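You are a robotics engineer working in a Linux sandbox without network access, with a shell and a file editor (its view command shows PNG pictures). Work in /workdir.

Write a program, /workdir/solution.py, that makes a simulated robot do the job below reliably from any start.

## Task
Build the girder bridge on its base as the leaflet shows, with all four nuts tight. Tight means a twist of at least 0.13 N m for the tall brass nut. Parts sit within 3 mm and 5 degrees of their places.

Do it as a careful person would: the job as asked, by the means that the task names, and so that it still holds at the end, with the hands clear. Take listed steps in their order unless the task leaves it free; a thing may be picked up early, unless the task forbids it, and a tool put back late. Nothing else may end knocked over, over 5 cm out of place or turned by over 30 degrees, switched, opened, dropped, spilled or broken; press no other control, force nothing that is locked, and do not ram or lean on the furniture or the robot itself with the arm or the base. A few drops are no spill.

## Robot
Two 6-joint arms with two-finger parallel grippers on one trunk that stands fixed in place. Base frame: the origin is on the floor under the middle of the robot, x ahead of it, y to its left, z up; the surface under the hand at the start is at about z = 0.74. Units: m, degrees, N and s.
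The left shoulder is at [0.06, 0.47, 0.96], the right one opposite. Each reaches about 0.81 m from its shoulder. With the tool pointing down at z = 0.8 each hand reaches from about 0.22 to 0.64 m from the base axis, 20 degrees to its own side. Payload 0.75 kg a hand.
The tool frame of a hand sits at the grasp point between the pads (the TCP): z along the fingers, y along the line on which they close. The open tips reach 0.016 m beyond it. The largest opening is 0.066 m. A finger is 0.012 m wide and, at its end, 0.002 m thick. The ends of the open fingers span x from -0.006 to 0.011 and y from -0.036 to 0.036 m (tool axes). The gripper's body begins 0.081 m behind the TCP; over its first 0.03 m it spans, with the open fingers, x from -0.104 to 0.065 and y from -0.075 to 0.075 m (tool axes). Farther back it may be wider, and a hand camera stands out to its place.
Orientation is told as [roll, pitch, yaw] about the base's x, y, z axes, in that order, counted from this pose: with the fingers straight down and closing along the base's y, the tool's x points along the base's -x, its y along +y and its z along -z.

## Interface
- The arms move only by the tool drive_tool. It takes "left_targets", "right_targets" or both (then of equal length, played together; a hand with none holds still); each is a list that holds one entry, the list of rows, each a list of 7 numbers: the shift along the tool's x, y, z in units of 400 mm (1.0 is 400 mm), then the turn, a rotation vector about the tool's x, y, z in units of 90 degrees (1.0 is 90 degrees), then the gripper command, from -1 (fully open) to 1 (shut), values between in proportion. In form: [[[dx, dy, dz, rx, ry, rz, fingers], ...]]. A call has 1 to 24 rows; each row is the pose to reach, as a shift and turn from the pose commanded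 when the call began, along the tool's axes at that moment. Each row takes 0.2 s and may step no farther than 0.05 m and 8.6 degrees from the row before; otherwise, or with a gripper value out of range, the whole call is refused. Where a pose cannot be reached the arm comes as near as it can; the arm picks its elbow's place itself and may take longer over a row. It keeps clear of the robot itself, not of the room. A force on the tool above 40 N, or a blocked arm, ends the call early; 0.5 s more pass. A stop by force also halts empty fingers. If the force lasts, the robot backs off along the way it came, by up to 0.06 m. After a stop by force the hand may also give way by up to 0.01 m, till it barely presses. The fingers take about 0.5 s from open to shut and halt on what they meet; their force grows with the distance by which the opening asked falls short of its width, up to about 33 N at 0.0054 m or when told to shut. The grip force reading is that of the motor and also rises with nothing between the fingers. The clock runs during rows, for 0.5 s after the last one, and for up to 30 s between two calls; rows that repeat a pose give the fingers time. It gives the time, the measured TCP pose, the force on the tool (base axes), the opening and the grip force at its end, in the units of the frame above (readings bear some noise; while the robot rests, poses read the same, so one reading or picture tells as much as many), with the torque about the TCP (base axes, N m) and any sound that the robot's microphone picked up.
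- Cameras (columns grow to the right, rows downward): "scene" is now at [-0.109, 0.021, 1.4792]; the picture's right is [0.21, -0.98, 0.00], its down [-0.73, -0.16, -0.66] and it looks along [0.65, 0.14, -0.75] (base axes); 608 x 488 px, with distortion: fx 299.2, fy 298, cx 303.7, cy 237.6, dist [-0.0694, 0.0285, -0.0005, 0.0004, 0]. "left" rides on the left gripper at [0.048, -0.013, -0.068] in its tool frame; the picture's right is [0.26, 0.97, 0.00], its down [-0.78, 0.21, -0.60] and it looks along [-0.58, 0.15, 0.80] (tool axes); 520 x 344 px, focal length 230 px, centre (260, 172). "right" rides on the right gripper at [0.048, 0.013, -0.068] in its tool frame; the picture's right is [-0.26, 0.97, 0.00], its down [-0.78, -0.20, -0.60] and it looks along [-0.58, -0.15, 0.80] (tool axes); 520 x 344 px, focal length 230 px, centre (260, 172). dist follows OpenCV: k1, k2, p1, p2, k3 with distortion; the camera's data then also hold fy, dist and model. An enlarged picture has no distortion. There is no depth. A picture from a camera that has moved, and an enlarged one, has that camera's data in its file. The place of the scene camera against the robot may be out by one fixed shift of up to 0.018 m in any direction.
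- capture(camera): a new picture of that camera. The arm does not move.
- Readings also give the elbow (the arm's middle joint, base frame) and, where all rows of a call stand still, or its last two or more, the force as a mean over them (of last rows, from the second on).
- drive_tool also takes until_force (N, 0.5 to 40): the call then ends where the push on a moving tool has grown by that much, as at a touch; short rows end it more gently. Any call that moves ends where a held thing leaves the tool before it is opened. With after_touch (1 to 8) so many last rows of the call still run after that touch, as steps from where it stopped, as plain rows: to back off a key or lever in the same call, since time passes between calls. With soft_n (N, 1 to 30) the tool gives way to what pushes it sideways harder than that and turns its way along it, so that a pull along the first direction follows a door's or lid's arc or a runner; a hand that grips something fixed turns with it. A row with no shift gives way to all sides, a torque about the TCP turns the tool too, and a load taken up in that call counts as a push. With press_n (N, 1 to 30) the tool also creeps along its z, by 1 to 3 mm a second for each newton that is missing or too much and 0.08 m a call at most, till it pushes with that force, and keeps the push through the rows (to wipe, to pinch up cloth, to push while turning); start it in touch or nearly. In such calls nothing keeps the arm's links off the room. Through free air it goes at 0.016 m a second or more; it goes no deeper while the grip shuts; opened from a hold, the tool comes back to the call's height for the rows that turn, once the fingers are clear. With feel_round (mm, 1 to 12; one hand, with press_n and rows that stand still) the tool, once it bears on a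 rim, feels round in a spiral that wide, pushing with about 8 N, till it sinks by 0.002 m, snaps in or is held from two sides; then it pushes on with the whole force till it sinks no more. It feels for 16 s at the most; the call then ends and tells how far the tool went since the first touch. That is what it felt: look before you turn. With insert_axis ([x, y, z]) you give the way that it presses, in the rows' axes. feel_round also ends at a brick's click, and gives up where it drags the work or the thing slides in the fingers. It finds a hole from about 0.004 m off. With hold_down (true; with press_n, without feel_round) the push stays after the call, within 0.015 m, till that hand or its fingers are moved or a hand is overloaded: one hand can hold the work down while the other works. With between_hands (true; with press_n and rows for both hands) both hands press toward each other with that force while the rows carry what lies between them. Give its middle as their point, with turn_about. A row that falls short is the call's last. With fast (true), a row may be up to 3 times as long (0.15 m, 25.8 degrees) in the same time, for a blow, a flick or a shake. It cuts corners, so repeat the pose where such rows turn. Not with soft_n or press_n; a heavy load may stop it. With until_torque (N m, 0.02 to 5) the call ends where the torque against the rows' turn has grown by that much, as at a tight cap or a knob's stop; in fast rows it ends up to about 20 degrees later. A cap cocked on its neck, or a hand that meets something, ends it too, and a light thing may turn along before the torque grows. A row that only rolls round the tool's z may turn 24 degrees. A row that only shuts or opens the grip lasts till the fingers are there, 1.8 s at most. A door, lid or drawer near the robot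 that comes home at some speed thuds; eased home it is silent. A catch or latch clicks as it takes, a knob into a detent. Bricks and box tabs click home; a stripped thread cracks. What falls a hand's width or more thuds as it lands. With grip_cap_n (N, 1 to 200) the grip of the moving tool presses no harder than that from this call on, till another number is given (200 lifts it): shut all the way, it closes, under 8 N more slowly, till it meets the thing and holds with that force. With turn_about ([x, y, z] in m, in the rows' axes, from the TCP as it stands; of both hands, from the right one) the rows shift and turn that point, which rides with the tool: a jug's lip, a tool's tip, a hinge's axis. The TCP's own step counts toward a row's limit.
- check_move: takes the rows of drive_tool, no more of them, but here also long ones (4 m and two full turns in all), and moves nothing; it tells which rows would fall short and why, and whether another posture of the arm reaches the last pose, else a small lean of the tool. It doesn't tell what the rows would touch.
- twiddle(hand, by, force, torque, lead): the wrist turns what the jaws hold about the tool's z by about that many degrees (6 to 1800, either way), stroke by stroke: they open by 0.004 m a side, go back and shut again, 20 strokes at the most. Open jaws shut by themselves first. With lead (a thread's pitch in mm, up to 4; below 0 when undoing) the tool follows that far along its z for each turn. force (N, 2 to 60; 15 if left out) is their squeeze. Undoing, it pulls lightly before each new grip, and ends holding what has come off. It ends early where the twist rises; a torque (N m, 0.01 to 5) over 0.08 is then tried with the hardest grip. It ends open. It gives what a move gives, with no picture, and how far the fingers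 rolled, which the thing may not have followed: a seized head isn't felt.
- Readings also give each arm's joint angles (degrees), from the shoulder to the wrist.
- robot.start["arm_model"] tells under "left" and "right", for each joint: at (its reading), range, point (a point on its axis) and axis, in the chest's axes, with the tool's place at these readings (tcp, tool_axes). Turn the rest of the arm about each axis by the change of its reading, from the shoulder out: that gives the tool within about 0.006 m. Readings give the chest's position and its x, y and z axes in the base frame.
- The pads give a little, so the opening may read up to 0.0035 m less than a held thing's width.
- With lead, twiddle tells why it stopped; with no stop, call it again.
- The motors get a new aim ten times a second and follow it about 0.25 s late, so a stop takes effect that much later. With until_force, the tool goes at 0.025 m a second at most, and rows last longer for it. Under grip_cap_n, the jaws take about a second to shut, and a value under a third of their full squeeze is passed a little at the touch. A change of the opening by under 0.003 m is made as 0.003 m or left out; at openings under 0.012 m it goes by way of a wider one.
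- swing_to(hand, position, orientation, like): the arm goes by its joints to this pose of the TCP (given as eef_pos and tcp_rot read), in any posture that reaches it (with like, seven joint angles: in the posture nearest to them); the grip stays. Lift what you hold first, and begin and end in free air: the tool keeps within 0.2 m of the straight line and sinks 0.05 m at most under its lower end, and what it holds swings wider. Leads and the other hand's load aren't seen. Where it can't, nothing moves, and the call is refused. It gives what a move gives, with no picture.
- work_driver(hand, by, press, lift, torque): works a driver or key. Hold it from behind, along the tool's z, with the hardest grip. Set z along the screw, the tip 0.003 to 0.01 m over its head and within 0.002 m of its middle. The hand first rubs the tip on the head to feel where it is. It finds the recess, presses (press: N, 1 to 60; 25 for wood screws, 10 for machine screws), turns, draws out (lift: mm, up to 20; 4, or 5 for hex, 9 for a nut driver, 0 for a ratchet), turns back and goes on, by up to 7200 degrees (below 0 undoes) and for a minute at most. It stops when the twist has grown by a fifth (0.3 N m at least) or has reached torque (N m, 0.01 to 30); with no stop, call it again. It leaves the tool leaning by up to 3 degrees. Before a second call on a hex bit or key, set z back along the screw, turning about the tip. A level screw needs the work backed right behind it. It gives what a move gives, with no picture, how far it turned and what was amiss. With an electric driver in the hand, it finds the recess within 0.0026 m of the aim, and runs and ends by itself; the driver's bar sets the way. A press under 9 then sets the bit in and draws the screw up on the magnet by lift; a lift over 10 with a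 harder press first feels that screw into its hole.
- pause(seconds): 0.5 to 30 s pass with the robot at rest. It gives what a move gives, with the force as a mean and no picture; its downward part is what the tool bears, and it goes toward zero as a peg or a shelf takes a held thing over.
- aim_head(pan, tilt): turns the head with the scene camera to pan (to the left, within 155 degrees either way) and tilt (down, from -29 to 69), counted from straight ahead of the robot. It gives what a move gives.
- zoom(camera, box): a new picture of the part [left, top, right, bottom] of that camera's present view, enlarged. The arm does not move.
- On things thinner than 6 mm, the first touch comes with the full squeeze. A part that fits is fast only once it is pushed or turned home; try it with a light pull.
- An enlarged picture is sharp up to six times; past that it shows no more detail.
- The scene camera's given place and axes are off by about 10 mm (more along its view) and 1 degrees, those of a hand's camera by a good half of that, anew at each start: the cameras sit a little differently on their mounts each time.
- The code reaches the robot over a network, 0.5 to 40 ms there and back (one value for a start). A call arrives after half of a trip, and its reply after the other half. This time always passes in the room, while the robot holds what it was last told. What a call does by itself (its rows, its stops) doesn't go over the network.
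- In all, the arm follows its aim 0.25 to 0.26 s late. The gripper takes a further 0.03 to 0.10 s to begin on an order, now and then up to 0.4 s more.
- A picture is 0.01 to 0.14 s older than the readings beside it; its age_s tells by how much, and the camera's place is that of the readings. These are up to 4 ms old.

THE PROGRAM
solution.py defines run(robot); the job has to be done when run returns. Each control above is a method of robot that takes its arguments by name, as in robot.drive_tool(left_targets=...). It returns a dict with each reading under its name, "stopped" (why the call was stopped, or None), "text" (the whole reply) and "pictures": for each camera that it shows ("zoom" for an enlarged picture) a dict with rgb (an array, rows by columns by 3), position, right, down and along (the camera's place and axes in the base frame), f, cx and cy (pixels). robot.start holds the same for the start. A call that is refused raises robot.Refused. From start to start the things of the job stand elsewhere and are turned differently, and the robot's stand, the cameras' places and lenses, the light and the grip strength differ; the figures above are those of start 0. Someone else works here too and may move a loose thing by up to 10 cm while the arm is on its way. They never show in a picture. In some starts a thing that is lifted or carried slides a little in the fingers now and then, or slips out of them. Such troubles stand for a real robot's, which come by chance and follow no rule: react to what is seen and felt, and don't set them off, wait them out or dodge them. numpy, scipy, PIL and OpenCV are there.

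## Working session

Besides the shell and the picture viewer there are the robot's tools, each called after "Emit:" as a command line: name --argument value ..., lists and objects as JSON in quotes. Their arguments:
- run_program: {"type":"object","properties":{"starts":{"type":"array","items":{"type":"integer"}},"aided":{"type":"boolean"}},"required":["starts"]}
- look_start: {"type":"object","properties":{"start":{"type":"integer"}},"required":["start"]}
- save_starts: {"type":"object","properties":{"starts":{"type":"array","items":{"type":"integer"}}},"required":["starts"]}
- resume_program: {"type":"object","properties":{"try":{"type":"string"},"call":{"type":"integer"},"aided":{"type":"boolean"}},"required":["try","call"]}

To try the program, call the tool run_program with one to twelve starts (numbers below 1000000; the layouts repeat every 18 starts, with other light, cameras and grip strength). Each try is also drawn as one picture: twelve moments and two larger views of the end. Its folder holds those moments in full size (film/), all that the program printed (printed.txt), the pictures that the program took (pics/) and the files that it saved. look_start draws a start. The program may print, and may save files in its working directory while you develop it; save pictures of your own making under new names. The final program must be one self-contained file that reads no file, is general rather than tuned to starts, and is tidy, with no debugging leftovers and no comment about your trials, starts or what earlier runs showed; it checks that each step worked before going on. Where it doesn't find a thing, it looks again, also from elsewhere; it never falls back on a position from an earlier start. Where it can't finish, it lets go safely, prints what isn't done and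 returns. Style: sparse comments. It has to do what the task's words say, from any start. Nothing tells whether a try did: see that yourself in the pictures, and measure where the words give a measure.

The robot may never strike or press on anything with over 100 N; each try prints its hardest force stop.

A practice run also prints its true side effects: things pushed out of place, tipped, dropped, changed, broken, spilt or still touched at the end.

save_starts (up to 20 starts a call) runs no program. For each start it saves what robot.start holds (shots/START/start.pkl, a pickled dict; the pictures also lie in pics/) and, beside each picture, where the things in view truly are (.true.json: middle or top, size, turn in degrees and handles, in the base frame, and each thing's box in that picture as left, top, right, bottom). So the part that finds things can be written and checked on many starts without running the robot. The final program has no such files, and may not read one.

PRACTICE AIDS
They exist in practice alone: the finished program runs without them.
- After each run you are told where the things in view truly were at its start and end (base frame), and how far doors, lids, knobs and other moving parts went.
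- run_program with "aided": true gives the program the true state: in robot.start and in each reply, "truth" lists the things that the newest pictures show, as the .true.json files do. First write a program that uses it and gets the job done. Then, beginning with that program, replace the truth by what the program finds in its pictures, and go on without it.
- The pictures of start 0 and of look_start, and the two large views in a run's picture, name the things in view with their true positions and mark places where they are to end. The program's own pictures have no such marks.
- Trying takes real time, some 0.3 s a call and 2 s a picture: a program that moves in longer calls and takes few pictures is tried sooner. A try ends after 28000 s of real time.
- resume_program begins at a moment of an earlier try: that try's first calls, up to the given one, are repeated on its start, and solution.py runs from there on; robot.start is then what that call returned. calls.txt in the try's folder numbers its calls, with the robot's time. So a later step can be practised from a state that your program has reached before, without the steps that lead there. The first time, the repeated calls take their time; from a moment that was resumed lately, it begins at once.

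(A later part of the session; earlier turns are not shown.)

```bash
cd /workdir && cat src/g_hands.py
```

```text
# ---------------------------------------------------------------- taking a part, and putting it where it goes

PADS = pose(p=PAD)
HAND_SIGMA = sigma(1.3, 0.25)
# where to look for a part in the fingers: its pivot (degrees) and its slide along the tool's x and z (mm)
SLIPS = [(0, 0, 0)] + [(pivot, x, z) for pivot in (0, -12, 12, -25, 25, -40, 40) for x, z in ((0, 0), (0, 5), (-4, 0), (4, 0)) if pivot == 0 or x == 0]


def holes_miss(kind, at, goal):
    """How far a part's holes are, sideways, from where the goal has them; how far above; and the part's tilt."""
    d = apply(inv(goal) @ at, kind.holes) - kind.holes
    return np.linalg.norm(d[:, :2], axis=1).max(), d[:, 2].max(), np.arccos(min(goal[:3, 2] @ at[:3, 2], 1))


def surroundings(kind, at, margin):
    return apply(at, box(*zip(kind.shape.low - margin, kind.shape.high + margin)))


class Hands:
    def __init__(self, room, scene):
        self.room, self.scene = room, scene

    def built(self, but=None):
        """The base and its seated parts, as bodies to fit."""
        bodies = {part: (part.kind.shape, ['base', part.seat]) for part in self.room.seated() if part is not but}
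        return {self.room.base: (BASE.shape, ['base']), **bodies}

    def locate(self, arm, part, search=(10, 7, 5, 3, 2, 1)):
        """Measures a loose part from the hand; if it is perched on something, from the head too."""
        kind, middle = part.kind, pose(p=part.middle())
        points, posture = surroundings(kind, part.at, (search[0] + 3) * MM), inv(middle) @ part.at
        pic = arm.look(points)
        views = [(pic, [pic.cam])] + ([(self.scene.look(points), [self.scene.cam])] if part.perched else [])
        twist = 0.01 if kind.round and part.at[2, 2] > 0.9 else 10
        spread = sigma(5, (6, 6, twist)) if part.perched else sigma((10, 10, 1.2), (0.2, 0.2, twist))
        fits = [fit(views, {part: (kind.shape, ['part', posture])}, arm.screens() + self.room.screens([part]),
                    {'part': middle @ flat(0, 0, 0, turn * DEG)}, {'part': spread}, search) for turn in ((0, -20, 20) if kind is NUT and search[0] > 5 else (0,))]
        poses, _, seen, _ = max(fits, key=lambda f: f.merit)
        log('locate', kind.name, seen[part], offset(inv(middle) @ poses['part']))  #DEV
        if seen[part] < 0.6:
            self.room.forget(part)
            raise Trouble(f'the {kind.name} is not where it was')
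        part.at = (poses['part'] if part.perched else flat(*poses['part'][:3, 3], heading(poses['part']))) @ posture

    def grasp(self, move):
        """Shuts the fingers on the part; False if it stands so differently that the grip has to be chosen anew."""
        arm, part, kind = move.arm, move.part, move.part.kind
        grip, width = kind.grips[move.grip], kind.widths[move.grip]
        part.at = planned = move.pick.at
        if part.seat is not None:
            part.seat = inv(self.room.base.at) @ planned
        rise = apply(planned, kind.shape.skin)[:, 2].max() + 8 * MM - place(gripper(move.pick.opening), planned @ grip)[:, 2].min()
        arm.travel(arm.joints(up(rise + 0.012) @ part.at @ grip), move.pick.opening)
        arm.bias = LAG
        for attempt in range(7):
            arm.stroke(up(rise) @ part.at @ grip)
            if part.seat is None:
                self.locate(arm, part, (10, 7, 5, 3, 2, 1) if attempt == 0 else (5, 3, 2, 1))
            elif attempt % 3 == 0:
                self.sight(arm, kind, part.at)
            change = offset(inv(planned) @ part.at)
            if np.linalg.norm(change[:3]) > 0.012 or np.linalg.norm(change[3:]) > 8 * DEG:
                return False
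            miss = offset(inv(up(rise) @ part.at @ grip @ PADS) @ arm.tool() @ PADS)
            aside = np.linalg.norm((apply(arm.tool(), PAD) - apply(part.at @ grip, PAD))[:2])
            log(' align', aside * 1e3, miss, arm.q[2] / DEG)  #DEV
            if aside < (1.2 + 0.25 * attempt) * MM and np.linalg.norm(miss[3:]) < 2 * DEG:
                break
            arm.learn(attempt)
        else:
            raise Trouble(f'the {arm.name} hand does not settle over the {kind.name}')
        arm.sink((part.at @ grip)[2, 3], 4 * MM, 3 * MM)
        miss = offset(inv(part.at @ grip @ PADS) @ arm.tool() @ PADS)
        log(' down', miss, (arm.tool() - part.at @ grip)[:3, 3] * 1e3)  #DEV
        if arm.tool()[2, 3] - (part.at @ grip)[2, 3] > 3.5 * MM:
            raise Trouble(f'the fingers do not get down round the {kind.name}')
        found = arm.set_fingers(0)
        log(' width', found * 1e3, width * 1e3, arm.reply[arm.name + '_grasp_force'])  #DEV
        if not -4.5 * MM < found - width < 3 * MM:
            arm.set_fingers(move.pick.opening)
            raise Trouble(f'the fingers shut on {found * 1000:.0f} mm, which is no {kind.name}')
        slide = inv(grip @ PADS) @ inv(part.at) @ arm.tool() @ PADS
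        arm.grip = inv(grip @ PADS @ pose(spin(1, offset(slide)[4]), slide[:3, 3] * (1, 0, 1)) @ inv(PADS))
        return True

    def lift(self, arm, part):
        arm.held, arm.span = part, arm.width()
        part.seat, part.near, part.hidden, part.perched = None, None, False, False
        arm.shift(0.025, 4 * MM)
        self.inspect(arm)

    def views(self, arm, kind, at, more=None):
        """A part from the head and from the hand, whose pose may be off by a little ('hand')."""
        arm.trim()
        points = surroundings(kind, at, 10 * MM)
        pictures = [self.scene.look(points if more is None else np.vstack([points, more])), arm.look(points)] + ([] if more is None else [arm.look()])
        return [(pic, [arm.tool(), 'hand', arm.mount] if n else [self.scene.cam]) for n, pic in enumerate(pictures)]

    def sight(self, arm, kind, at):
        """Measures where the base stands, and the hand against it; gives the views and the doubt about the hand."""
        room, bodies = self.room, self.built()
        views = self.views(arm, kind, at, surroundings(BASE, room.base.at, 5 * MM))
        best = (-1, None, None)
        for search in ((4, 3, 2, 1, 0.6), (10, 7, 5, 3, 2, 1, 0.6), (25, 18, 12, 8, 6, 4, 3, 2, 1, 0.6)):
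            poses, spread, seen, _ = fit(views, bodies, arm.screens() + room.screens(bodies), {'base': room.base.at, 'hand': np.eye(4)},
                                      {'base': sigma((search[0], search[0], 0.01), (0.01, 0.01, search[0] / 3)), 'hand': HAND_SIGMA}, search)
            if seen[None] > best[0] + 0.05:
                best = seen[None], poses, spread['hand']
            if best[0] > 0.65:
                break
        share, poses, doubt = best
        log(' base', search[0], share, offset(inv(room.base.at) @ poses['base']), 'hand', offset(poses['hand']))  #DEV
        if share < 0.45:
            raise Trouble('the base is not where it was')
        room.set_base(poses['base'])
        arm.trim(poses['hand'])
        return [views[0], (views[1][0], [arm.tool(), 'hand', arm.mount])], doubt + np.diag(sigma(0.2, 0.05) ** 2)

    def inspect(self, arm, with_base=False):
        """Measures how the part sits in the fingers."""
        part, kind = arm.held, arm.held.kind
        views, doubt = self.sight(arm, kind, part.at) if with_base else (self.views(arm, kind, part.at), HAND_SIGMA)
        bodies = {part: (kind.shape, [arm.tool(), 'hand', PADS, 'slip', inv(PADS) @ arm.grip])}
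        screens = arm.screens() + self.room.screens([part])
        fits = []
        for pivot, x, z in SLIPS:
            fits.append(fit(views, bodies, screens, {'slip': pose(spin(1, pivot * DEG), (x * MM, 0, z * MM)), 'hand': np.eye(4)},
                            {'slip': sigma((3, 0.6, 3), (1.5, 8, 2)), 'hand': doubt}, (5, 3, 2, 1, 0.6) if fits else (3, 2, 1.5, 1, 0.6)))
            if fits[0].share[part] > 0.8 and np.linalg.norm(offset(fits[0].poses['slip']) / sigma(3, 5)) < 1:
                break
        best = max(fits, key=lambda f: f.merit + (f is fits[0]) * (6 + 0.08 * abs(f.merit)))
        poses, share = best.poses, best.share[part]
        log(' inspect', len(fits) - 1, share, best.merit, offset(poses['slip']), 'hand', offset(poses['hand']), arm.width() * 1e3)  #DEV
        if share < 0.5 and best.merit < 0:
            raise Trouble(f'the {kind.name} is not to be seen in the fingers')
        arm.move_stand(poses['hand'])
        arm.grip = PADS @ poses['slip'] @ inv(PADS) @ arm.grip
        if kind.round:  # a turn about its own axis cannot be seen
            arm.grip = arm.grip @ flat(0, 0, 0, np.arctan2(-arm.grip[1, 0], arm.grip[1, 1]))
        part.at = arm.tool() @ arm.grip

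    def release(self, arm, opening, rise):
        arm.held = None
        arm.set_fingers(opening)
        arm.shift(rise, 6 * MM)

    def set_down(self, move, blindly=False):
        arm, part, goal = move.arm, move.part, move.put.at
        skin = part.kind.shape.skin
        arm.travel(arm.joints(up(0.022) @ goal @ inv(arm.grip)))
        arm.bias = LAG
        for attempt in range(4):
            arm.stroke(up(0.01) @ goal @ inv(arm.grip))
            if not blindly:
                self.inspect(arm)
            if np.abs(apply(part.at - goal, skin)[:, :2]).max() < 4 * MM and (part.at @ inv(goal))[2, 2] > np.cos(1.5 * DEG):
                break
            arm.learn(attempt)
        height = apply(part.at, skin)[:, 2].min() - apply(goal, skin)[:, 2].min()
        left = arm.sink(arm.tool()[2, 3] - height - 0.5 * MM, 3 * MM)
        log(' set down', left * 1e3, offset(inv(goal) @ part.at))  #DEV
        if left > 5 * MM and not blindly:
            raise Trouble(f'the {part.kind.name} does not get down to the table')
        rests = flat(*(part.at - goal)[:2, 3], 0) @ goal
        self.release(arm, move.put.opening, 0.03)
        part.at = rests
        self.locate(arm, part)

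    def line_up(self, arm, seat, height):
        """Hovers with the held part's holes exactly over their pins; gives the holes' height."""
        kind, base = arm.held.kind, self.room.base
        for attempt in range(12):
            arm.stroke(up(height) @ base.at @ seat @ inv(arm.grip))
            for looked in (False, True):
                if looked:
                    self.inspect(arm, True)
                aside, above, tilt = holes_miss(kind, arm.tool() @ arm.grip, base.at @ seat)
                good = aside < (0.9 + 0.1 * attempt) * MM and tilt < (0.9 + 0.1 * attempt) * DEG and abs(above - height) < 4 * MM
                log(' over', looked, aside * 1e3, (above - height) * 1e3, tilt / DEG, (apply(inv(base.at @ seat) @ arm.tool() @ arm.grip, kind.holes) - kind.holes)[:, :2].ravel() * 1e3, np.round(arm.bias / DEG, 1).tolist(), arm.q[2] / DEG)  #DEV
                if not good and attempt % 4 < 3:
                    break
            if good:
                return above
            arm.learn(attempt)
        raise Trouble(f'the {arm.name} hand does not settle over the pins')

    def approach(self, move):
        """Brings the held part over its seat; gives the seat, turned as the part is, and how far above it the pins' tips are."""
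        arm, base = move.arm, self.room.base
        seat, depth = inv(move.base) @ move.put.at, entry(move.part.kind, move.seat)
        arm.travel(arm.joints(up(depth + HOVER + 0.012) @ base.at @ seat @ inv(arm.grip)))
        arm.drive([arm.aim])
        self.inspect(arm, True)
        arm.bias = LAG
        return seat, depth

    def seat(self, move):
        """Threads the held part on its pins, lowers it and lets go."""
        arm, part, kind = move.arm, move.part, move.part.kind
        seat, depth = self.approach(move)
        for _ in range(5):
            above = self.line_up(arm, seat, depth + HOVER)
            goals = sorted({max(depth - 0.011, move.put.drop), move.put.drop}, reverse=True)
            for goal in goals:
                height = arm.tool()[2, 3] - above + goal
                for radius in (3.5 * MM, 2.5 * MM):
                    left = arm.sink(height, 7 * MM, 2 * MM if above > depth else 4 * MM)
                    log(' sink', left * 1e3, (arm.tool()[2, 3] - arm.target[2, 3]) * 1e3, arm.reply[arm.name + '_ft_force'])  #DEV
                    if left < 3 * MM:
                        break
                    arm.stir(radius, (len(kind.holes) - 1) * DEG)
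                self.inspect(arm, True)
                aside, above, tilt = holes_miss(kind, part.at, self.room.base.at @ seat)
                log(' in', aside * 1e3, (above - depth) * 1e3, above * 1e3, tilt / DEG)  #DEV
                if aside > 5.5 * MM or above > depth - 5 * MM or tilt > 5 * DEG:
                    break
            else:
                self.release(arm, move.put.opening, 0.03)
                part.at = self.room.base.at @ move.seat
                return self.check(arm, part, move.seat)
            arm.shift(arm.tool()[2, 3] - arm.target[2, 3] + depth + HOVER + 0.005 - above, 4 * MM)
        raise Trouble(f'the {kind.name} does not go over its pins')

    def check(self, arm, part, seat):
        """Measures a part that should be in a seat, or a nut on its rod; if it is not, it counts as loose."""
        room, kind = self.room, part.kind
        second_look, expected = part.near is not None, inv(room.base.at) @ part.at
        part.seat = part.near = None
        views, doubt = self.sight(arm, kind, part.at)
        spread = sigma((1, 1, 1.5), (2, 2, 15)) if kind is NUT else sigma((1.5, 1.5, 5), (3, 3, 0.01 if kind.round else 2))
        fits = [fit(views, {part: (kind.shape, [room.base.at, 'part'])}, arm.screens() + room.screens([part]),
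                    {'part': expected @ flat(0, 0, 0, turn * DEG), 'hand': np.eye(4)}, {'part': spread, 'hand': doubt}, (6, 4, 3, 2, 1, 0.6))
                for turn in ((0, -20, 20) if kind is NUT else (0,))]
        poses, _, seen, _ = max(fits, key=lambda f: f.merit)
        log(' check', seen[part], offset(inv(seat) @ poses['part']))  #DEV
        if seen[part] < 0.55:
            room.forget(part)
            raise Trouble(f'the {kind.name} is not to be seen in its place')
        aside, above, tilt = holes_miss(kind, poses['part'], seat)
        part.at = room.base.at @ poses['part']
        limits = (2.5 * MM, 11 * MM, 6 * DEG) if kind is NUT else (4 * MM, 3.2 * MM, 3.5 * DEG)
        part.hidden = part.perched = np.any(np.greater((aside, above, tilt), limits)) or above < -5 * MM
        if part.perched:
            part.near = None if second_look else seat
            raise Trouble(f'the {kind.name} does not sit right')
        part.seat = flat(*seat[:2, 3], poses['part'][2, 3], heading(poses['part'])) if kind is NUT else seat
        part.at = room.base.at @ part.seat

    def drag(self, move):
        """Slides the base to a new place by a seated part."""
        arm, part = move.arm, move.part
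        if self.grasp(move):
            origin = arm.tool()
            self.slide(arm, origin, move.put.at @ inv(move.pick.at) @ origin)
            self.release(arm, move.pick.opening, 0.03)
            self.check(arm, part, part.seat)

    def slide(self, arm, origin, goal):
        """Takes the base along with the tool, which has hold of it at `origin`."""
        arm.haul(goal)
        at = arm.tool() @ inv(origin) @ self.room.base.at
        self.room.set_base(flat(*at[:2, 3], TABLE, heading(at)))

    def push(self, arm, touch, goal):
        """Pushes the base to a new place with the open fingertips; `touch` is the tool's pose on the base."""
        base = self.room.base
        back = flat(*-0.012 * touch[:2, 2] / np.linalg.norm(touch[:2, 2]), 0) @ touch
        arm.travel(arm.joints(up(0.025) @ base.at @ back), OPEN)
        arm.drive([arm.aim])
        self.sight(arm, BASE, base.at)
        arm.bias = LAG
        for attempt in range(5):
            arm.stroke(up(0.006) @ base.at @ back)
            if np.linalg.norm((arm.tool() - arm.target)[:3, 3]) < 2.5 * MM:
                break
            arm.learn(attempt)
        arm.sink((base.at @ back)[2, 3], 3 * MM)
        self.slide(arm, base.at @ touch, goal @ touch)
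        arm.glide(up(0.01) @ base.at @ back)
        arm.shift(0.02, 5 * MM)
        self.sight(arm, BASE, base.at)

    def wound_back(self, arm, at, grip):
        """The one of a nut's six like poses from which the wrist has the longest stroke."""
        q = arm.joints(at @ NUT.turns @ grip)
        return at @ NUT.turns[np.where(np.abs(q[:, 5]) < 154 * DEG, arm.room_to_roll(q), 0).argmax()]

    def start_nut(self, move):
        """Sets the held nut on its rod and gives it its first turn."""
        arm, nut = move.arm, move.part
        move.put.at = self.wound_back(arm, move.put.at, inv(arm.grip))
        seat, depth = self.approach(move)
        for _ in range(5):
            above = self.line_up(arm, seat, depth + HOVER)
            arm.sink(arm.tool()[2, 3] - above + depth - 6 * MM, 3 * MM)
            self.inspect(arm, True)
            aside, above, tilt = holes_miss(NUT, nut.at, self.room.base.at @ seat)
            log(' in', aside * 1e3, (above - depth) * 1e3, above * 1e3, tilt / DEG)  #DEV
            if aside < 2.2 * MM and above < depth - 1.2 * MM and tilt < 4 * DEG:
                nut.seat, arm.held = seat @ up(above), None
                return self.twist(arm, nut)
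            arm.shift(arm.tool()[2, 3] - arm.target[2, 3] + depth + HOVER + 0.005 - above, 4 * MM)
        raise Trouble('the nut does not sit on its rod')

    def turn_nut(self, arm, nut):
        hold = Hold(0, self.wound_back(arm, nut.at, NUT.grips[TURNING]), 0.021, 0)
        if self.grasp(Move(arm, nut, TURNING, hold, hold)):
            self.twist(arm, nut)

    def twist(self, arm, nut):
        """One stroke of the wrist. The nut is tight where the torque has risen well over the wrist's friction, or prises the fingers apart."""
        before, width, rises, tight = arm.q[5], arm.width(), [0.0], False
        while not tight and arm.room_to_roll(arm.aim) > 2 * DEG:
            torque = arm.roll(min((18 if max(rises[-2:]) < 0.065 else 5) * DEG, arm.room_to_roll(arm.aim)))
            if nut.seat[2, 3] > NUT.seats[0][2, 3] + 3 * MM or not arm.idle_torques:
                arm.idle_torques.append(torque)
            rises.append(torque - np.median(arm.idle_torques))
            tight = np.mean(rises[-2:]) > (0.22 if arm.width() < width + 0.5 * MM else 0.16)
            if abs(arm.width() - width) > 1.1 * MM:
                break
        turned, height = abs(arm.q[5] - before), nut.seat[2, 3] - NUT.seats[0][2, 3]
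        log(' twist', height * 1e3, turned / DEG, tight, np.median(arm.idle_torques), (arm.width() - width) * 1e3, np.round(np.array(rises[-9:]) * 100).astype(int))  #DEV
        seat = nut.seat @ flat(0, 0, -min(turned / (2 * np.pi) * THREAD, max(height, 0)), -turned)
        arm.relax()
        self.release(arm, 0.019, 0.02)
        nut.at = self.room.base.at @ seat
        self.check(arm, nut, flat(*seat[:2, 3], NUT.seats[0][2, 3]))
        nut.tight = tight and nut.seat[2, 3] < NUT.seats[0][2, 3] + 2.5 * MM

    def let_go(self, arm):
        """Frees fingers that are shut on nothing, or on something that stays where it is."""
        if arm.opening == 0 and not arm.held:
            arm.relax()
            self.release(arm, arm.width() + 8 * MM, 0.02)
```

```bash
cd /workdir && cat src/e_arm.py
```

```text
# ---------------------------------------------------------------- one arm: calibration, moves, looks

OPEN = 0.066
# joint offsets, the arm's stand and the camera's mount
ERROR_SIGMA = np.r_[np.array([0.7, 0.7, 1.2, 3, 2, 2]) * DEG, sigma((20, 20, 10), (0.8, 0.8, 1.5)), sigma((5, 5, 8), 1)]
SHOULDER, WRIST = np.eye(6)[[1, 5]]
# what the soft joints need on top of a posture: on the way, at the end of a stroke down, and further for going up again
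SAG, LAG, REVERSE = np.array([(0, -1.1, -0.7, 0, 0, 0), (0.18, -0.5, -0.15, 0, -0.15, -0.16), (0, -1.2, -0.8, 0, 0.4, 0)]) * DEG


def trunk_gap(q):
    """How far the hand keeps from the ledge at the front of the robot's trunk."""
    x, _, z, radius = np.moveaxis(place(HAND_CORNERS, forward(q, 1)), -1, 0)
    return (np.hypot(np.maximum(x - 0.15, 0), np.maximum(z - 0.92, 0)) - radius).min(-1)


def strain(q, least_elbow=30):
    """How awkward a posture is; infinite where the arm cannot hold it well."""
    q = np.nan_to_num(q / DEG, nan=999)
    possible = np.array(np.all((q > (-120, -70, least_elbow, -160, 12, -163)) & (q < (120, 68, 165, 160, 120, 163)), -1))
    possible[possible] = trunk_gap(q[possible] * DEG) > 0.018
    cost = np.square(np.maximum(42 - q[..., 2], 0) / 9) + np.square(np.maximum(32 - q[..., 4], 0) / 14)
    cost += np.square(q[..., 3] / 110) + np.square(q[..., 5] / 200)
    return np.where(possible, cost, np.inf)


def enlarge(robot, camera, P, closest):
    """The part of a camera's view that holds these points, which are given in its own axes."""
    whole = robot.start['pictures'][camera]
    size = np.array(whole['rgb'].shape[1::-1], float)
    uv = (whole['f'] * P[:, :2] / np.maximum(P[:, 2:], 0.01) + (whole['cx'], whole['cy'])).clip(0, size)
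    half = size / 2 * np.clip((np.ptp(uv, axis=0) / size).max() * 1.15, 1 / closest, 0.9)
    middle = ((uv.min(0) + uv.max(0)) / 2).clip(half, size - half)
    return robot.zoom(camera=camera, box=[*map(float, middle - half), *map(float, middle + half)])['pictures']['zoom']


class Scene:
    """The camera on the head; `cam` is its true pose."""

    def __init__(self, robot):
        self.robot, self.cam, self.grey = robot, None, None

    def panorama(self):
        """The whole work area, pieced together from enlargements."""
        whole = self.robot.start['pictures']['scene']
        view, size = Picture(whole), np.array(whole['rgb'].shape[1::-1])
        uv = view.project(apply(inv(view.told), box((0.21, 0.86), (-0.66, 0.62), (TABLE + 0.02,))))
        low, high = np.maximum(uv.min(0), 0), np.minimum(uv.max(0), size)
        tile = size * whole['f'] / 1200
        corners = product(*[np.linspace(a, b - t, int(np.ceil((b - a) / (0.92 * t)))) for a, b, t in zip(low, high, tile)])
        pic = Picture(stitch([self.robot.zoom(camera='scene', box=[*map(float, c), *map(float, c + tile)])['pictures']['zoom'] for c in corners]))
        self.grey = pic.grey
        return pic

    def look(self, points):
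        return Picture(enlarge(self.robot, 'scene', apply(inv(self.cam), points), 6), self.grey)


class Arm:
    def __init__(self, robot, room, name):
        self.robot, self.room, self.name = robot, room, name
        self.side = 1 if name == 'left' else -1
        self.reply, self.opening, self.held, self.grip = robot.start, OPEN, None, None
        self.told_mount = inv(self.told_tool()) @ Picture(robot.start['pictures'][name]).told
        self.q = self.aim = inverse(self.told_tool(), self.side)
        self.adrift, self.parked, self.calibrated = True, False, False
        self.bias, self.target, self.slack, self.span, self.idle_torques = LAG, np.eye(4), 0, 0, []
        self.set_error(np.zeros(18))

    def set_error(self, error):
        S = pose(p=shoulder(self.side))
        self.error, self.stand, self.mount = error, S @ nudge(error[6:12]) @ inv(S), self.told_mount @ nudge(error[12:])

    def move_stand(self, hand):
        """Corrects the calibration for the present place by a small pose of the tool."""
        change = self.tool() @ hand @ inv(self.tool())
        self.stand, self.target = change @ self.stand, change @ self.target

    def trim(self, hand=np.eye(4)):
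        """The same, but counted from the calibration as it was made."""
        before = self.stand
        self.set_error(self.error)
        self.target = self.stand @ inv(before) @ self.target
        self.move_stand(hand)

    def told_tool(self):
        return pose(Rot.from_euler('xyz', self.reply[self.name + '_tcp_rot'], degrees=True).as_matrix() @ DOWN, self.reply[self.name + '_eef_pos'])

    def tool(self, q=None):
        """Where the tool truly is at these readings."""
        return self.stand @ forward((self.q if q is None else q) + self.error[:6], self.side)

    def joints(self, T):
        return inverse(inv(self.stand) @ T, self.side) - self.error[:6]

    def width(self):
        return self.reply[self.name + '_grip_width']

    def balls(self, T):
        local = gripper(self.width() if self.held else self.opening)
        if self.held:
            skin = apply(self.grip, self.held.kind.shape.skin)
            local = np.vstack([local, np.c_[skin, np.zeros(len(skin))]])
        return place(local, T)

    def gap(self, T):
        balls = self.balls(T)
        return np.minimum(self.room.gap(balls, [self.held]), (balls[..., 2] - balls[..., 3]).min(-1) - TABLE)

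    def note(self, reply):
        self.reply, self.parked = reply, False
        self.q = inverse(self.told_tool(), self.side)
        if self.held:
            self.held.at = self.tool() @ self.grip
            if self.opening == 0 and (self.width() < self.span - 3 * MM or 'left the tool' in (reply['stopped'] or '')):
                lost, self.held, self.aim, self.adrift = self.held, None, self.q, True
                self.room.forget(lost)
                raise Trouble(f'the {lost.kind.name} has slipped out of the fingers')

    def drive(self, rows, opening=None):
        """Runs through rows of joint angles."""
        self.opening = self.opening if opening is None else float(np.clip(opening, 0, OPEN))
        if not np.all(np.isfinite(rows)):
            raise Trouble('a pose is out of reach')
        for _ in range(2):
            way = np.array([self.aim, *rows])
            rows = [q for a, b, n in zip(way, way[1:], self.steps(way, 0.047)) for q in np.linspace(a, b, int(0.95 * n) + 2)[1:]]
        for k in range(0, len(rows), 24):
            moves = offset(inv(forward(self.aim, self.side)) @ forward(np.array(rows[k:k + 24]), self.side))
            moves = np.c_[moves[:, :3] / 0.4, moves[:, 3:] / (90 * DEG), np.full(len(moves), 1 - 2 * self.opening / OPEN)]
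            self.note(self.robot.drive_tool(**{self.name + '_targets': [moves.tolist()]}))
            if self.reply['stopped'] or 'out of reach' in self.reply['text']:
                self.aim, self.adrift = self.q, True
                raise Trouble(f'the {self.name} arm was stopped: {self.reply["stopped"] or "out of reach"}')
            self.aim = rows[k:k + 24][-1]

    def steps(self, q, step):
        """How many rows it takes from each posture to the next."""
        T = forward(q, self.side)
        d = offset(inv(T[:-1]) @ T[1:])
        return np.max([np.linalg.norm(d[:, :3], axis=1) / step, np.linalg.norm(d[:, 3:], axis=1) / (7.5 * DEG), np.abs(np.diff(q, axis=0)).max(1) / (10 * DEG)], 0)

    def rows(self, waypoints, step=0.04):
        """Rows from waypoint to waypoint that ease in and out."""
        waypoints = np.array(waypoints)
        q = np.vstack([waypoints[:1]] + [np.linspace(a, b, 13)[1:] for a, b in zip(waypoints, waypoints[1:])])
        length = np.r_[0, np.cumsum(1e-6 + self.steps(q, step))]
        pace = np.ones(int(length[-1]) + 2)
        pace[[0, -1]] = 0.5
        marks = np.cumsum(pace) / pace.sum() * length[-1]
        return list(np.stack([np.interp(marks, length, column) for column in q.T], 1))

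    def climb(self, q, count):
        """Postures 2 cm apart, straight up from q; near full reach, by the shoulder alone."""
        path = [q]
        for _ in range(count):
            higher = self.joints(up(0.02) @ self.tool(path[-1]))
            if not (np.isfinite(strain(higher, min(q[2] / DEG - 4, 30))) and np.abs(higher - path[-1]).max() < 20 * DEG):
                higher = path[-1] - [0, 0.02 / np.linalg.norm((self.tool(path[-1])[:3, 3] - shoulder(self.side))[:2]), 0, 0, 0, 0]
            path.append(higher)
        return path

    def hazard(self, way):
        """How closely a way of postures passes by things: 0 with room to spare, over 80 where it touches."""
        T = self.tool(way)
        counts = np.linalg.norm(np.diff(T[:, :3, 3], axis=0), axis=1) / 0.014 + np.abs(np.diff(way, axis=0)).max(1, initial=0) / (12 * DEG)
        q = np.vstack([way[:1]] + [np.linspace(a, b, int(n) + 2)[1:] for a, b, n in zip(way, way[1:], counts)])
        balls = self.balls(self.tool(q))
        things = np.minimum(self.room.gap(balls, [self.held], 0.04, clutter=False), (balls[..., 2] - balls[..., 3]).min(-1) - TABLE)
        gaps = np.r_[things, self.room.clutter_gap(balls).min(-1), trunk_gap(q) - 0.005]
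        return np.power(np.maximum(0.018 - gaps, 0) / 0.006, 4).sum() + np.square((0.04 - things[2:-2]) / 0.015).sum()

    def route(self, goal):
        """The shortest way that clears everything: postures up, across (drawing back from the leaflet if need be), and down."""
        rise, fall = np.array(self.climb(self.q, 16)), np.array(self.climb(goal, 16))
        heights = [self.tool(path)[:, 2, 3] for path in (rise, fall)]
        levels = np.arange(min(heights[0][0], heights[1][0]), TABLE + 0.34, 0.02)
        best = (np.inf, (rise, np.array([rise[-1], fall[-1]]), fall[::-1]))
        for level, back in sorted(product(levels, (0, 0.05, 0.11)), key=lambda option: option[0] + 0.8 * option[1]):
            i, j = (min(np.searchsorted(h, level - 0.005), 16) for h in heights)
            across = np.array([rise[i], fall[j]])
            if back:
                T = self.tool(across)
                T[:, 0, 3] = np.minimum(T[:, 0, 3], T[:, 0, 3].max() - back)
                across = np.array([rise[i], *self.joints(T), fall[j]])
                if not np.all(np.isfinite(strain(across[1:3], 12))) or np.abs(across[[0, 3]] - across[1:3]).max() > 50 * DEG:
                    continue
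            hazard = self.hazard(across)
            cost = hazard + 40 * (level + back)
            if cost < best[0]:
                best = cost, (rise[:i + 1], across, fall[j::-1])
            if hazard < 0.2:
                break
        log(' route', best[0] - 40 * level, len(best[1][0]), len(best[1][1]), len(best[1][2])) if hazard >= 0.2 else 0  #DEV
        return best[1]

    def travel(self, goal, opening=None):
        if not np.all(np.isfinite(goal)):
            raise Trouble('a pose is out of reach')
        self.opening = self.opening if opening is None else min(opening, OPEN)
        self.trim()
        rise, across, fall = (way + SAG for way in self.route(goal))
        rows = self.rows(rise, 0.03) + [rise[-1]] if len(rise) > 1 else []
        if self.adrift:
            self.drive(rows)
            self.sync(rise[-1])
            rows = []
        for leg in zip(across, across[1:]):
            rows += self.rows(leg) if np.abs(leg[1] - leg[0]).max() > 0.01 * DEG else [leg[1]]
        self.drive(rows + ([fall[0]] * 2 + self.rows(fall, 0.025) if len(fall) > 1 else []))

    def sync(self, q):
        """Commands a pose outright, so that it is known again what the rows count from."""
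        T = forward(q, self.side)
        self.note(self.robot.swing_to(hand=self.name, position=T[:3, 3].tolist(), like=self.reply[self.name + '_joint angles'],
                                      orientation=Rot.from_matrix(T[:3, :3] @ DOWN).as_euler('xyz', degrees=True).tolist()))
        self.aim, self.adrift = q, False

    def park(self):
        if not self.parked:
            q = inverse(pose(DOWN, (0.27, 0.47 * self.side, 1.04)), self.side)
            if self.room.base:
                self.travel(q)
            else:
                self.sync(q)
            self.parked = True

    def stroke(self, target):
        """Comes down to a pose, always in the same way, so that the joints' friction leaves the same error."""
        outward = (target[:3, 3] - shoulder(self.side)) * (1, 1, 0)
        across = np.cross((0, 0, self.side), outward / np.linalg.norm(outward))

        def at(height, aside=0.0, lift=0.0):
            T = pose(spin(2, aside * self.side * 3 * DEG) @ target[:3, :3], target[:3, 3] + aside * 8 * MM * across + (0, 0, height))
            return self.joints(T) - SHOULDER * lift * DEG

        top, aside = next(((h, a) for h, a in ((0.012, 1), (0.012, -1), (0.024, 1), (0.012, 0.5), (0.04, 1), (0.06, 1))
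                           if np.all(np.isfinite(at(h, a))) and self.gap(self.tool(at(h, a, 0.7))) > 4 * MM), (0.012, 0.3))
        way = [at(top, aside, 2.5), at(top, aside / 2, 1.5), at(top, 0, 0.6)] + [at(h) for h in np.arange(top, 0.011, -0.008)]
        way = np.array(way + [at(h * MM) for h in (10, 8, 6, 4, 2, 0)]) + self.bias
        if not np.all(np.isfinite(way)) or np.abs(way - self.aim).max() > 40 * DEG:
            raise Trouble('a pose is out of reach')
        self.drive(self.rows([self.aim, way[0]], 0.03)[1:] + list(way))
        self.target, self.slack = target, max(self.tool()[2, 3] - target[2, 3], 0)

    def learn(self, attempt):
        self.bias = self.bias + max(1 / (1.2 + attempt), 0.3) * (self.joints(self.target) - self.q)

    def shift(self, rise, step=2 * MM):
        """Goes on from the last stroke, straight down or up."""
        way = up(np.linspace(0, rise, int(abs(rise) / step) + 2)[1:]) @ self.target
        q = self.joints(way)
        q = q[np.isfinite(strain(q, 12))] if rise > 0 else q
        self.drive(list(q + self.bias + REVERSE * (rise > 0)))
        self.target = way[-1]

    def sink(self, height, give, step=2 * MM):
        """Goes on down to a height, unless the tool is held up by more than `give`; tells how far above it ends."""
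        while True:
            left, behind = self.tool()[2, 3] - (height, self.target[2, 3] + self.slack)
            if left < MM or behind > give:
                return left
            self.shift(-min(left, 0.024, give + 0.012 - behind), step)

    def glide(self, goal, step=3 * MM):
        """Goes on from the last stroke in a straight line, allowing for the joints that turn back."""
        turn, shift = heading(goal @ inv(self.target)), goal[:3, 3] - self.target[:3, 3]
        t = np.linspace(0, 1, int(max(np.linalg.norm(shift) / step, abs(turn) / DEG)) + 2)
        q = self.joints(pose(spin(2, t * turn) @ self.target[:3, :3], self.target[:3, 3] + np.outer(t, shift)))
        self.drive(list(q[1:] + self.bias + REVERSE * (np.diff(q, axis=0) * REVERSE > 0)))
        self.target = goal

    def haul(self, goal):
        """Glides to a pose against a load, leading the tool by as much as it lags; ends with the strain taken off."""
        start, origin = self.target, self.tool()
        turn, shift = heading(goal @ inv(origin)), goal[:3, 3] - origin[:3, 3]
        lead = np.zeros(3)
        for t in np.r_[np.linspace(0, 1, int(np.linalg.norm(shift) / 0.012) + 2)[1:], 1, 1, 1]:
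            self.glide(pose(spin(2, t * turn) @ start[:3, :3], start[:3, 3] + t * shift + lead))
            behind = origin[:3, 3] + t * shift - self.tool()[:3, 3]
            log(' haul', behind * 1e3, lead * 1e3, offset(inv(self.target) @ self.tool())[3:] / DEG, self.reply[self.name + '_ft_force'], self.width() * 1e3)  #DEV
            lead = (lead + np.r_[0.4 * behind[:2], behind[2] - np.clip(behind[2], -MM, MM)]).clip(-0.028, 0.028)
            if t == 1 and np.linalg.norm(behind) < 4 * MM:
                break
        self.relax()

    def room_to_roll(self, q):
        return 160 * DEG + self.side * q[..., 5]

    def roll(self, angle):
        """Turns the tool about its own axis, clockwise as seen from above; gives the wrist's torque."""
        self.drive([self.aim - WRIST * self.side * angle])
        self.target = self.target @ flat(0, 0, 0, angle)
        return -self.tool()[:3, 2] @ self.reply[self.name + '_ft_torque']

    def relax(self):
        """Takes the strain off the arm by commanding the pose that it is in."""
        self.target = self.tool()
        self.drive(list(np.linspace(self.aim, self.q + self.bias + 0.4 * REVERSE, 4)[1:]))

    def stir(self, radius, yaw=0.0):
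        """Works the tool round in a small circle, so that what it presses on a pin's tip can slip over it."""
        t = np.arange(9) * np.pi / 4
        way = pose(spin(2, yaw * np.sin(1.5 * t)) @ self.target[:3, :3], self.target[:3, 3] + radius * np.c_[np.cos(t), np.sin(t), 0 * t])
        self.drive(list(self.joints(np.array([*way, self.target])) + self.bias))

    def set_fingers(self, opening):
        self.drive([self.aim] * 2, opening)
        return self.width()

    def look(self, points=None, closest=4.0):
        """A picture from the hand: the whole view, or the part of it that holds these points."""
        if points is None:
            data = self.robot.capture(camera=self.name)['pictures'][self.name]
        else:
            data = enlarge(self.robot, self.name, apply(inv(self.tool() @ self.mount), points), closest)
        pic = Picture(data, None if points is None else self.grey)
        pic.q = self.q = inverse(pic.told @ inv(self.told_mount), self.side)
        pic.cam = self.tool() @ self.mount
        return pic

    def screens(self):
        return [(hand_shape(self.width()), [self.tool()], 0), (FOREARM_SHAPE, [self.stand @ elbow(self.q + self.error[:6], self.side)], 0)]

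    def viewpoints(self, spots, distances, tilts):
        """Safe postures from which the camera sees these spots beside the fingers."""
        sight = self.mount[:3, :3] @ [0, -0.32, 0.95]
        level = Rot.align_vectors([(0, 0, 1)], [sight])[0].as_matrix()
        poses = []
        for spot in spots:
            ahead = np.arctan2(*(spot - shoulder(self.side))[1::-1])
            for distance, tilt, turn, roll in product(distances, tilts, (-45, 0, 45), range(-150, 151, 50)):
                R = spin(2, ahead + turn * DEG) @ spin(1, -tilt * DEG) @ DOWN @ spin(2, roll * DEG) @ level
                poses.append(pose(R, spot - R @ (self.mount[:3, 3] + distance * sight)))
        poses = np.array(poses)
        q = self.joints(poses)
        good = (strain(q) < 2.5) & (poses[:, 2, 3] > TABLE + 0.16) & (poses[:, 2, 2] < -0.55) & (poses[:, 1, 3] * self.side > -0.2)
        good[good] = self.gap(poses[good]) > 0.029
        return q[good]

    def sight_base(self, pic):
        """The camera's true pose by the base in its picture, with its covariance, or None."""
        base = self.room.base.at
        x, y = np.meshgrid(np.linspace(-0.13, 0.13, 27), np.linspace(-0.055, 0.055, 12))
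        P = apply(inv(pic.cam) @ base, np.c_[x.ravel(), y.ravel(), np.full(x.size, TOP * MM)])
        turns = np.array([(a, b, 0) for a in np.arange(-15, 16, 1.5) for b in np.arange(-15, 16, 1.5)]) * DEG
        uv = pic.project(P @ Rot.from_rotvec(turns).as_matrix())
        teal, wood = (sample(pic.likeness(NAMES.index(name)), uv) for name in ('teal', 'wood'))
        turn = turns[np.where(np.abs(x.ravel()) < 0.062, 2 * teal, wood).sum(1).argmax()]
        screens = [(hand_shape(self.width()), [self.tool()], 5 * MM)] + self.room.screens([self.room.base])
        fits = [fit([(pic, ['camera'])], {0: (BASE.shape, [base])}, screens, {'camera': pic.cam @ nudge(np.r_[0, 0, 0, turn[:2], roll * DEG])},
                    {'camera': sigma(20, 6)}, (20, 15, 10, 8, 6, 4, 3, 2, 1)) for roll in (-5, 0, 5)]
        poses, spread, seen, _ = max(fits, key=lambda f: f.share[0])
        return (poses['camera'], spread['camera']) if seen[0] > 0.6 else None

    def calibrate(self):
        """Fits joint offsets, stand and camera mount to views of the base from many sides; gives the pictures."""
        base = self.room.base.at
        spots = apply(base, np.array([(x, 0, 0.03) for x in (-0.06, 0, 0.06)]))
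        for distances in ((0.22, 0.28), (0.28, 0.34), (0.34, 0.42), (0.42, 0.5)):
            offers = self.viewpoints(spots, distances, (10, 25, 40, 52, 62))
            if len(offers) >= 60:
                break
        if len(offers) < 10:
            raise Trouble(f'the {self.name} camera cannot get a view of the base')
        spread = offers * (3, 2, 1, 1, 1.3, 0.7)
        chosen = [strain(offers).argmin()]
        while len(chosen) < 10:
            chosen.append(np.linalg.norm(spread[:, None] - spread[chosen], axis=2).min(1).argmax())
        sights, pictures = [], []
        while chosen:
            k = chosen.pop(np.abs(offers[chosen] - self.aim).max(1).argmin())
            self.travel(offers[k])
            self.drive([self.aim])
            pictures.append(self.look())
            sight = self.sight_base(pictures[-1])
            if sight:
                sights.append((self.q, sight[0], np.linalg.cholesky(np.linalg.inv(sight[1] + np.diag(sigma(0.3, 0.06) ** 2))).T))
        if len(sights) < 6:
            raise Trouble(f'the {self.name} camera saw the base too seldom')
        q, cameras, weights = map(np.array, zip(*sights))

        def misses(error):
            self.set_error(error)
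            return np.r_[np.einsum('nij,nj->ni', weights, offset(inv(cameras) @ self.tool(q) @ self.mount)).ravel(), error / ERROR_SIGMA]

        solution = least_squares(misses, np.zeros(18), x_scale=ERROR_SIGMA, loss='soft_l1')
        if np.median(np.abs(misses(solution.x))) > 2:
            self.set_error(np.zeros(18))
            raise Trouble(f'the views of the {self.name} camera do not agree')
        self.calibrated, self.grey = True, np.median([pic.grey for pic in pictures], 0)
        for pic in pictures:
            pic.cam = self.tool(pic.q) @ self.mount
        return pictures
```

```bash
cd /workdir && grep -n TROUBLE runs/038_start18/log.txt | cut -c1-220; grep -n TROUBLE runs/038_start23/log.txt | cut -c1-220; cat dev.py
```

```text
728:[1593 2176s o409] TROUBLE the left arm was stopped: stopped in row 1 (left hand): the held thing left the tool; the commanded pose is now the measured one bridge.py", line 1099, in roll
737:[1619 2205s o410] TROUBLE the left arm was stopped: stopped in row 1 (left hand): the held thing left the tool; the commanded pose is now the measured one bridge.py", line 1099, in roll
748:[1646 2241s o411] TROUBLE the left arm was stopped: stopped in row 1 (left hand): the held thing left the tool; the commanded pose is now the measured one bridge.py", line 1099, in roll
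759:[1673 2275s o412] TROUBLE the left arm was stopped: stopped in row 1 (left hand): the held thing left the tool; the commanded pose is now the measured one bridge.py", line 1099, in roll
769:[1699 2306s o413] TROUBLE the left arm was stopped: stopped in row 1 (left hand): the held thing left the tool; the commanded pose is now the measured one bridge.py", line 1099, in roll
778:[1725 2336s o414] TROUBLE the left arm was stopped: stopped in row 1 (left hand): the held thing left the tool; the commanded pose is now the measured one bridge.py", line 1099, in roll
788:[1748 2365s o415] TROUBLE the left arm was stopped: stopped in row 3 (left hand): the held thing left the tool; the commanded pose is now the measured one bridge.py", line 1099, in roll
798:[1774 2395s o416] TROUBLE the left arm was stopped: stopped in row 1 (left hand): the held thing left the tool; the commanded pose is now the measured one bridge.py", line 1099, in roll
808:[1801 2426s o417] TROUBLE the left arm was stopped: stopped in row 1 (left hand): the held thing left the tool; the commanded pose is now the measured one bridge.py", line 1099, in roll
818:[1827 2457s o418] TROUBLE the left arm was stopped: stopped in row 1 (left hand): the held thing left the tool; the commanded pose is now the measured one bridge.py", line 1099, in roll
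9:[85 130s o1] TROUBLE the pier is not where it was ridge.py", line 1556, in grasp
216:[395 543s o94] TROUBLE the girder has slipped out of the fingers bridge.py", line 938, in drive
778:[1650 2269s o429] TROUBLE the left arm was stopped: stopped in row 1 (left hand): the held thing left the tool; the commanded pose is now the measured one ridge.py", line 1106, in relax
"""Dev harness: logging, overlays, checkpoints."""
import os,sys,pickle,time,json,builtins,traceback
import numpy as np,cv2
import bridge
from bridge import *
np.set_printoptions(precision=1,suppress=True,linewidth=200)
S=dict(calls=0,clock=0,pics=0,n=0,t0=time.process_time())
def fmt(a):
    if isinstance(a,np.ndarray) and a.shape==(6,): return str(a*np.r_[[1e3]*3,[1/DEG]*3]) if np.abs(a[:3]).max()<0.1 else str(a)
    if isinstance(a,(float,np.floating)): return f'{a:.2f}'
    if isinstance(a,tuple): return '('+' '.join(f'{v:.4f}' for v in a)+')'
    return str(a)
def log(*a):
    with open('log.txt','a') as f: print(f"[{S['calls']} {S['clock']:.0f}s o{S['n']}]",*map(fmt,a),file=f)
def describe(m):
    k=m.part.kind; g=k.grips[m.grip]
    return f"MOVE {k.name} {m.arm.name[0]} lean {k.leans[m.grip]:.0f} pad {apply(g,PAD)*1e3} c {m.cost:.1f}={m.pick.cost:.1f}+{m.put.cost:.1f} drop {m.put.drop*1e3:.0f} {m.pick.at[:2,3]*1e3}->{m.put.at[:3,3]*1e3} {'SEAT' if m.seat is not None else ''}"
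bridge.log=log; bridge.describe=describe
class Proxy:
    def __init__(s,r): s.r=r; s.start=r.start; s.Refused=r.Refused
    def __getattr__(s,n):
        f=getattr(s.r,n)
        def g(**k):
            r=f(**k); S['calls']+=1; S['clock']=r.get('clock',S['clock']); S['last']=r
            if n in('zoom','capture'):
                for k,p in r['pictures'].items():
                    os.makedirs('p',exist_ok=True); p['src']=os.path.abspath(f"p/{S['calls']}.png"); cv2.imwrite(p['src'],np.asarray(p['rgb'])[...,::-1],[16,1])
            extra=[l for l in r['text'].split('\n') if l and not l.startswith(('clock','left_','right_','chest','head pan','left joints','right joints'))]
            if n not in('zoom','capture') and (r.get('stopped') or extra): log('!!',n,r.get('stopped'),extra)
            return r
        return g
def overlay(views,bodies,screens,poses):
    ims=[]
    for pic,mount in views:
        cam=chain(poses,mount); im=np.clip(pic.rgb,0,255).astype(np.uint8)[...,::-1].copy()
        pl={n:chain(poses,l) for n,(s,l) in bodies.items()}
        bl=[(s,chain(poses,l),m) for s,l,m in screens]+[(bodies[n][0],T,-1e-4) for n,T in pl.items()]
        for n,(s,l) in bodies.items():
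            i,uv,nn,o=visible(pic,cam,s,pl[n],bl,spacing=5)
            for (u,v),oo in zip(uv,o): cv2.circle(im,(int(u*16),int(v*16)),12,(255,0,255) if oo else (255,255,0),-1,cv2.LINE_AA,4)
        ims.append(im)
    h=max(i.shape[0] for i in ims); return np.hstack([np.pad(i,((0,h-i.shape[0]),(0,0),(0,0))) for i in ims])
_fit=bridge.fit
def fit(views,bodies,screens,poses,free,search):
    r=_fit(views,bodies,screens,poses,free,search)
    if views[0][0].size[0]<700 and 'camera' not in free and S.get('draw',1):
        os.makedirs('o',exist_ok=True); S['n']+=1; cv2.imwrite(f"o/{S['n']}.jpg",overlay(views,bodies,screens,r[0]),[1,80])
        with open(f"o/{S['n']}.pkl",'wb') as f: F(f).dump((views,bodies,screens,poses,free,search))
    return r
bridge.fit=fit
_init=Picture.__init__
def init(s,data,grey=None): _init(s,data,grey); s.src=data.get('src'); s.data={k:v for k,v in data.items() if k!='rgb'}
Picture.__init__=init
class F(pickle.Pickler):
    def persistent_id(s,o):
        if isinstance(o,Picture): return ('pic',o.src,o.grey,o.data,{k:getattr(o,k) for k in ('cam','tool','q') if hasattr(o,k)})
        if isinstance(o,Kind): return ('kind',o.name)
        if isinstance(o,Shape):
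            for k in KINDS.values():
                if k.shape is o: return ('shape',k.name)
def loadfit(f):
    from PIL import Image
    class U(pickle.Unpickler):
        def persistent_load(s,p):
            if p[0]=='pic':
                pic=Picture(dict(p[3],rgb=np.array(Image.open(p[1]).convert('RGB'))),p[2]); pic.__dict__.update(p[4]); return pic
            return KINDS[p[1]] if p[0]=='kind' else KINDS[p[1]].shape
    return U(open(f,'rb')).load()
KINDS={k.name:k for k in KIT+(BASE,)}
class P(pickle.Pickler):
    def persistent_id(s,o): return 'robot' if isinstance(o,Proxy) else o.name if isinstance(o,Kind) else None
def save(job,tag=''):
    os.makedirs('ck',exist_ok=True); import gzip
    with gzip.open(f"ck/{S['calls']}.pkl",'wb',1) as f: P(f).dump(job)
    if not os.path.exists('ck/start.pkl'): pickle.dump(job.robot.start,open('ck/start.pkl','wb'))
    log('CHECKPOINT',tag,'cpu',time.process_time()-S['t0'])
def load(robot,run,call):
    import gzip
    class U(pickle.Unpickler):
        def persistent_load(s,p): return robot if p=='robot' else KINDS[p]
    robot.start=pickle.load(open(f'/workdir/runs/{run}/ck/start.pkl','rb')); S['calls']=call
    return U(gzip.open(f'/workdir/runs/{run}/ck/{call}.pkl')).load()
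def wake(job):
    r=job.robot.pause(seconds=0.5)
    for a in job.arms:
        p=a.parked; a.note(r); a.adrift=True; a.aim=a.q; a.parked=p and abs(r[a.name+'_eef_pos'][1])>0.4
bridge.save=save; bridge.traceback=traceback
import fcntl,ctypes,gc
_survey=Job.survey
def survey(s):
    with open('/tmp/survey.lock','w') as f:
        try: _survey(s)
        finally: gc.collect(); ctypes.CDLL('libc.so.6').malloc_trim(0)
Job.survey=survey
_step=Job.step
def step(s):
    ctypes.CDLL('libc.so.6').malloc_trim(0); return _step(s)
Job.step=step
```

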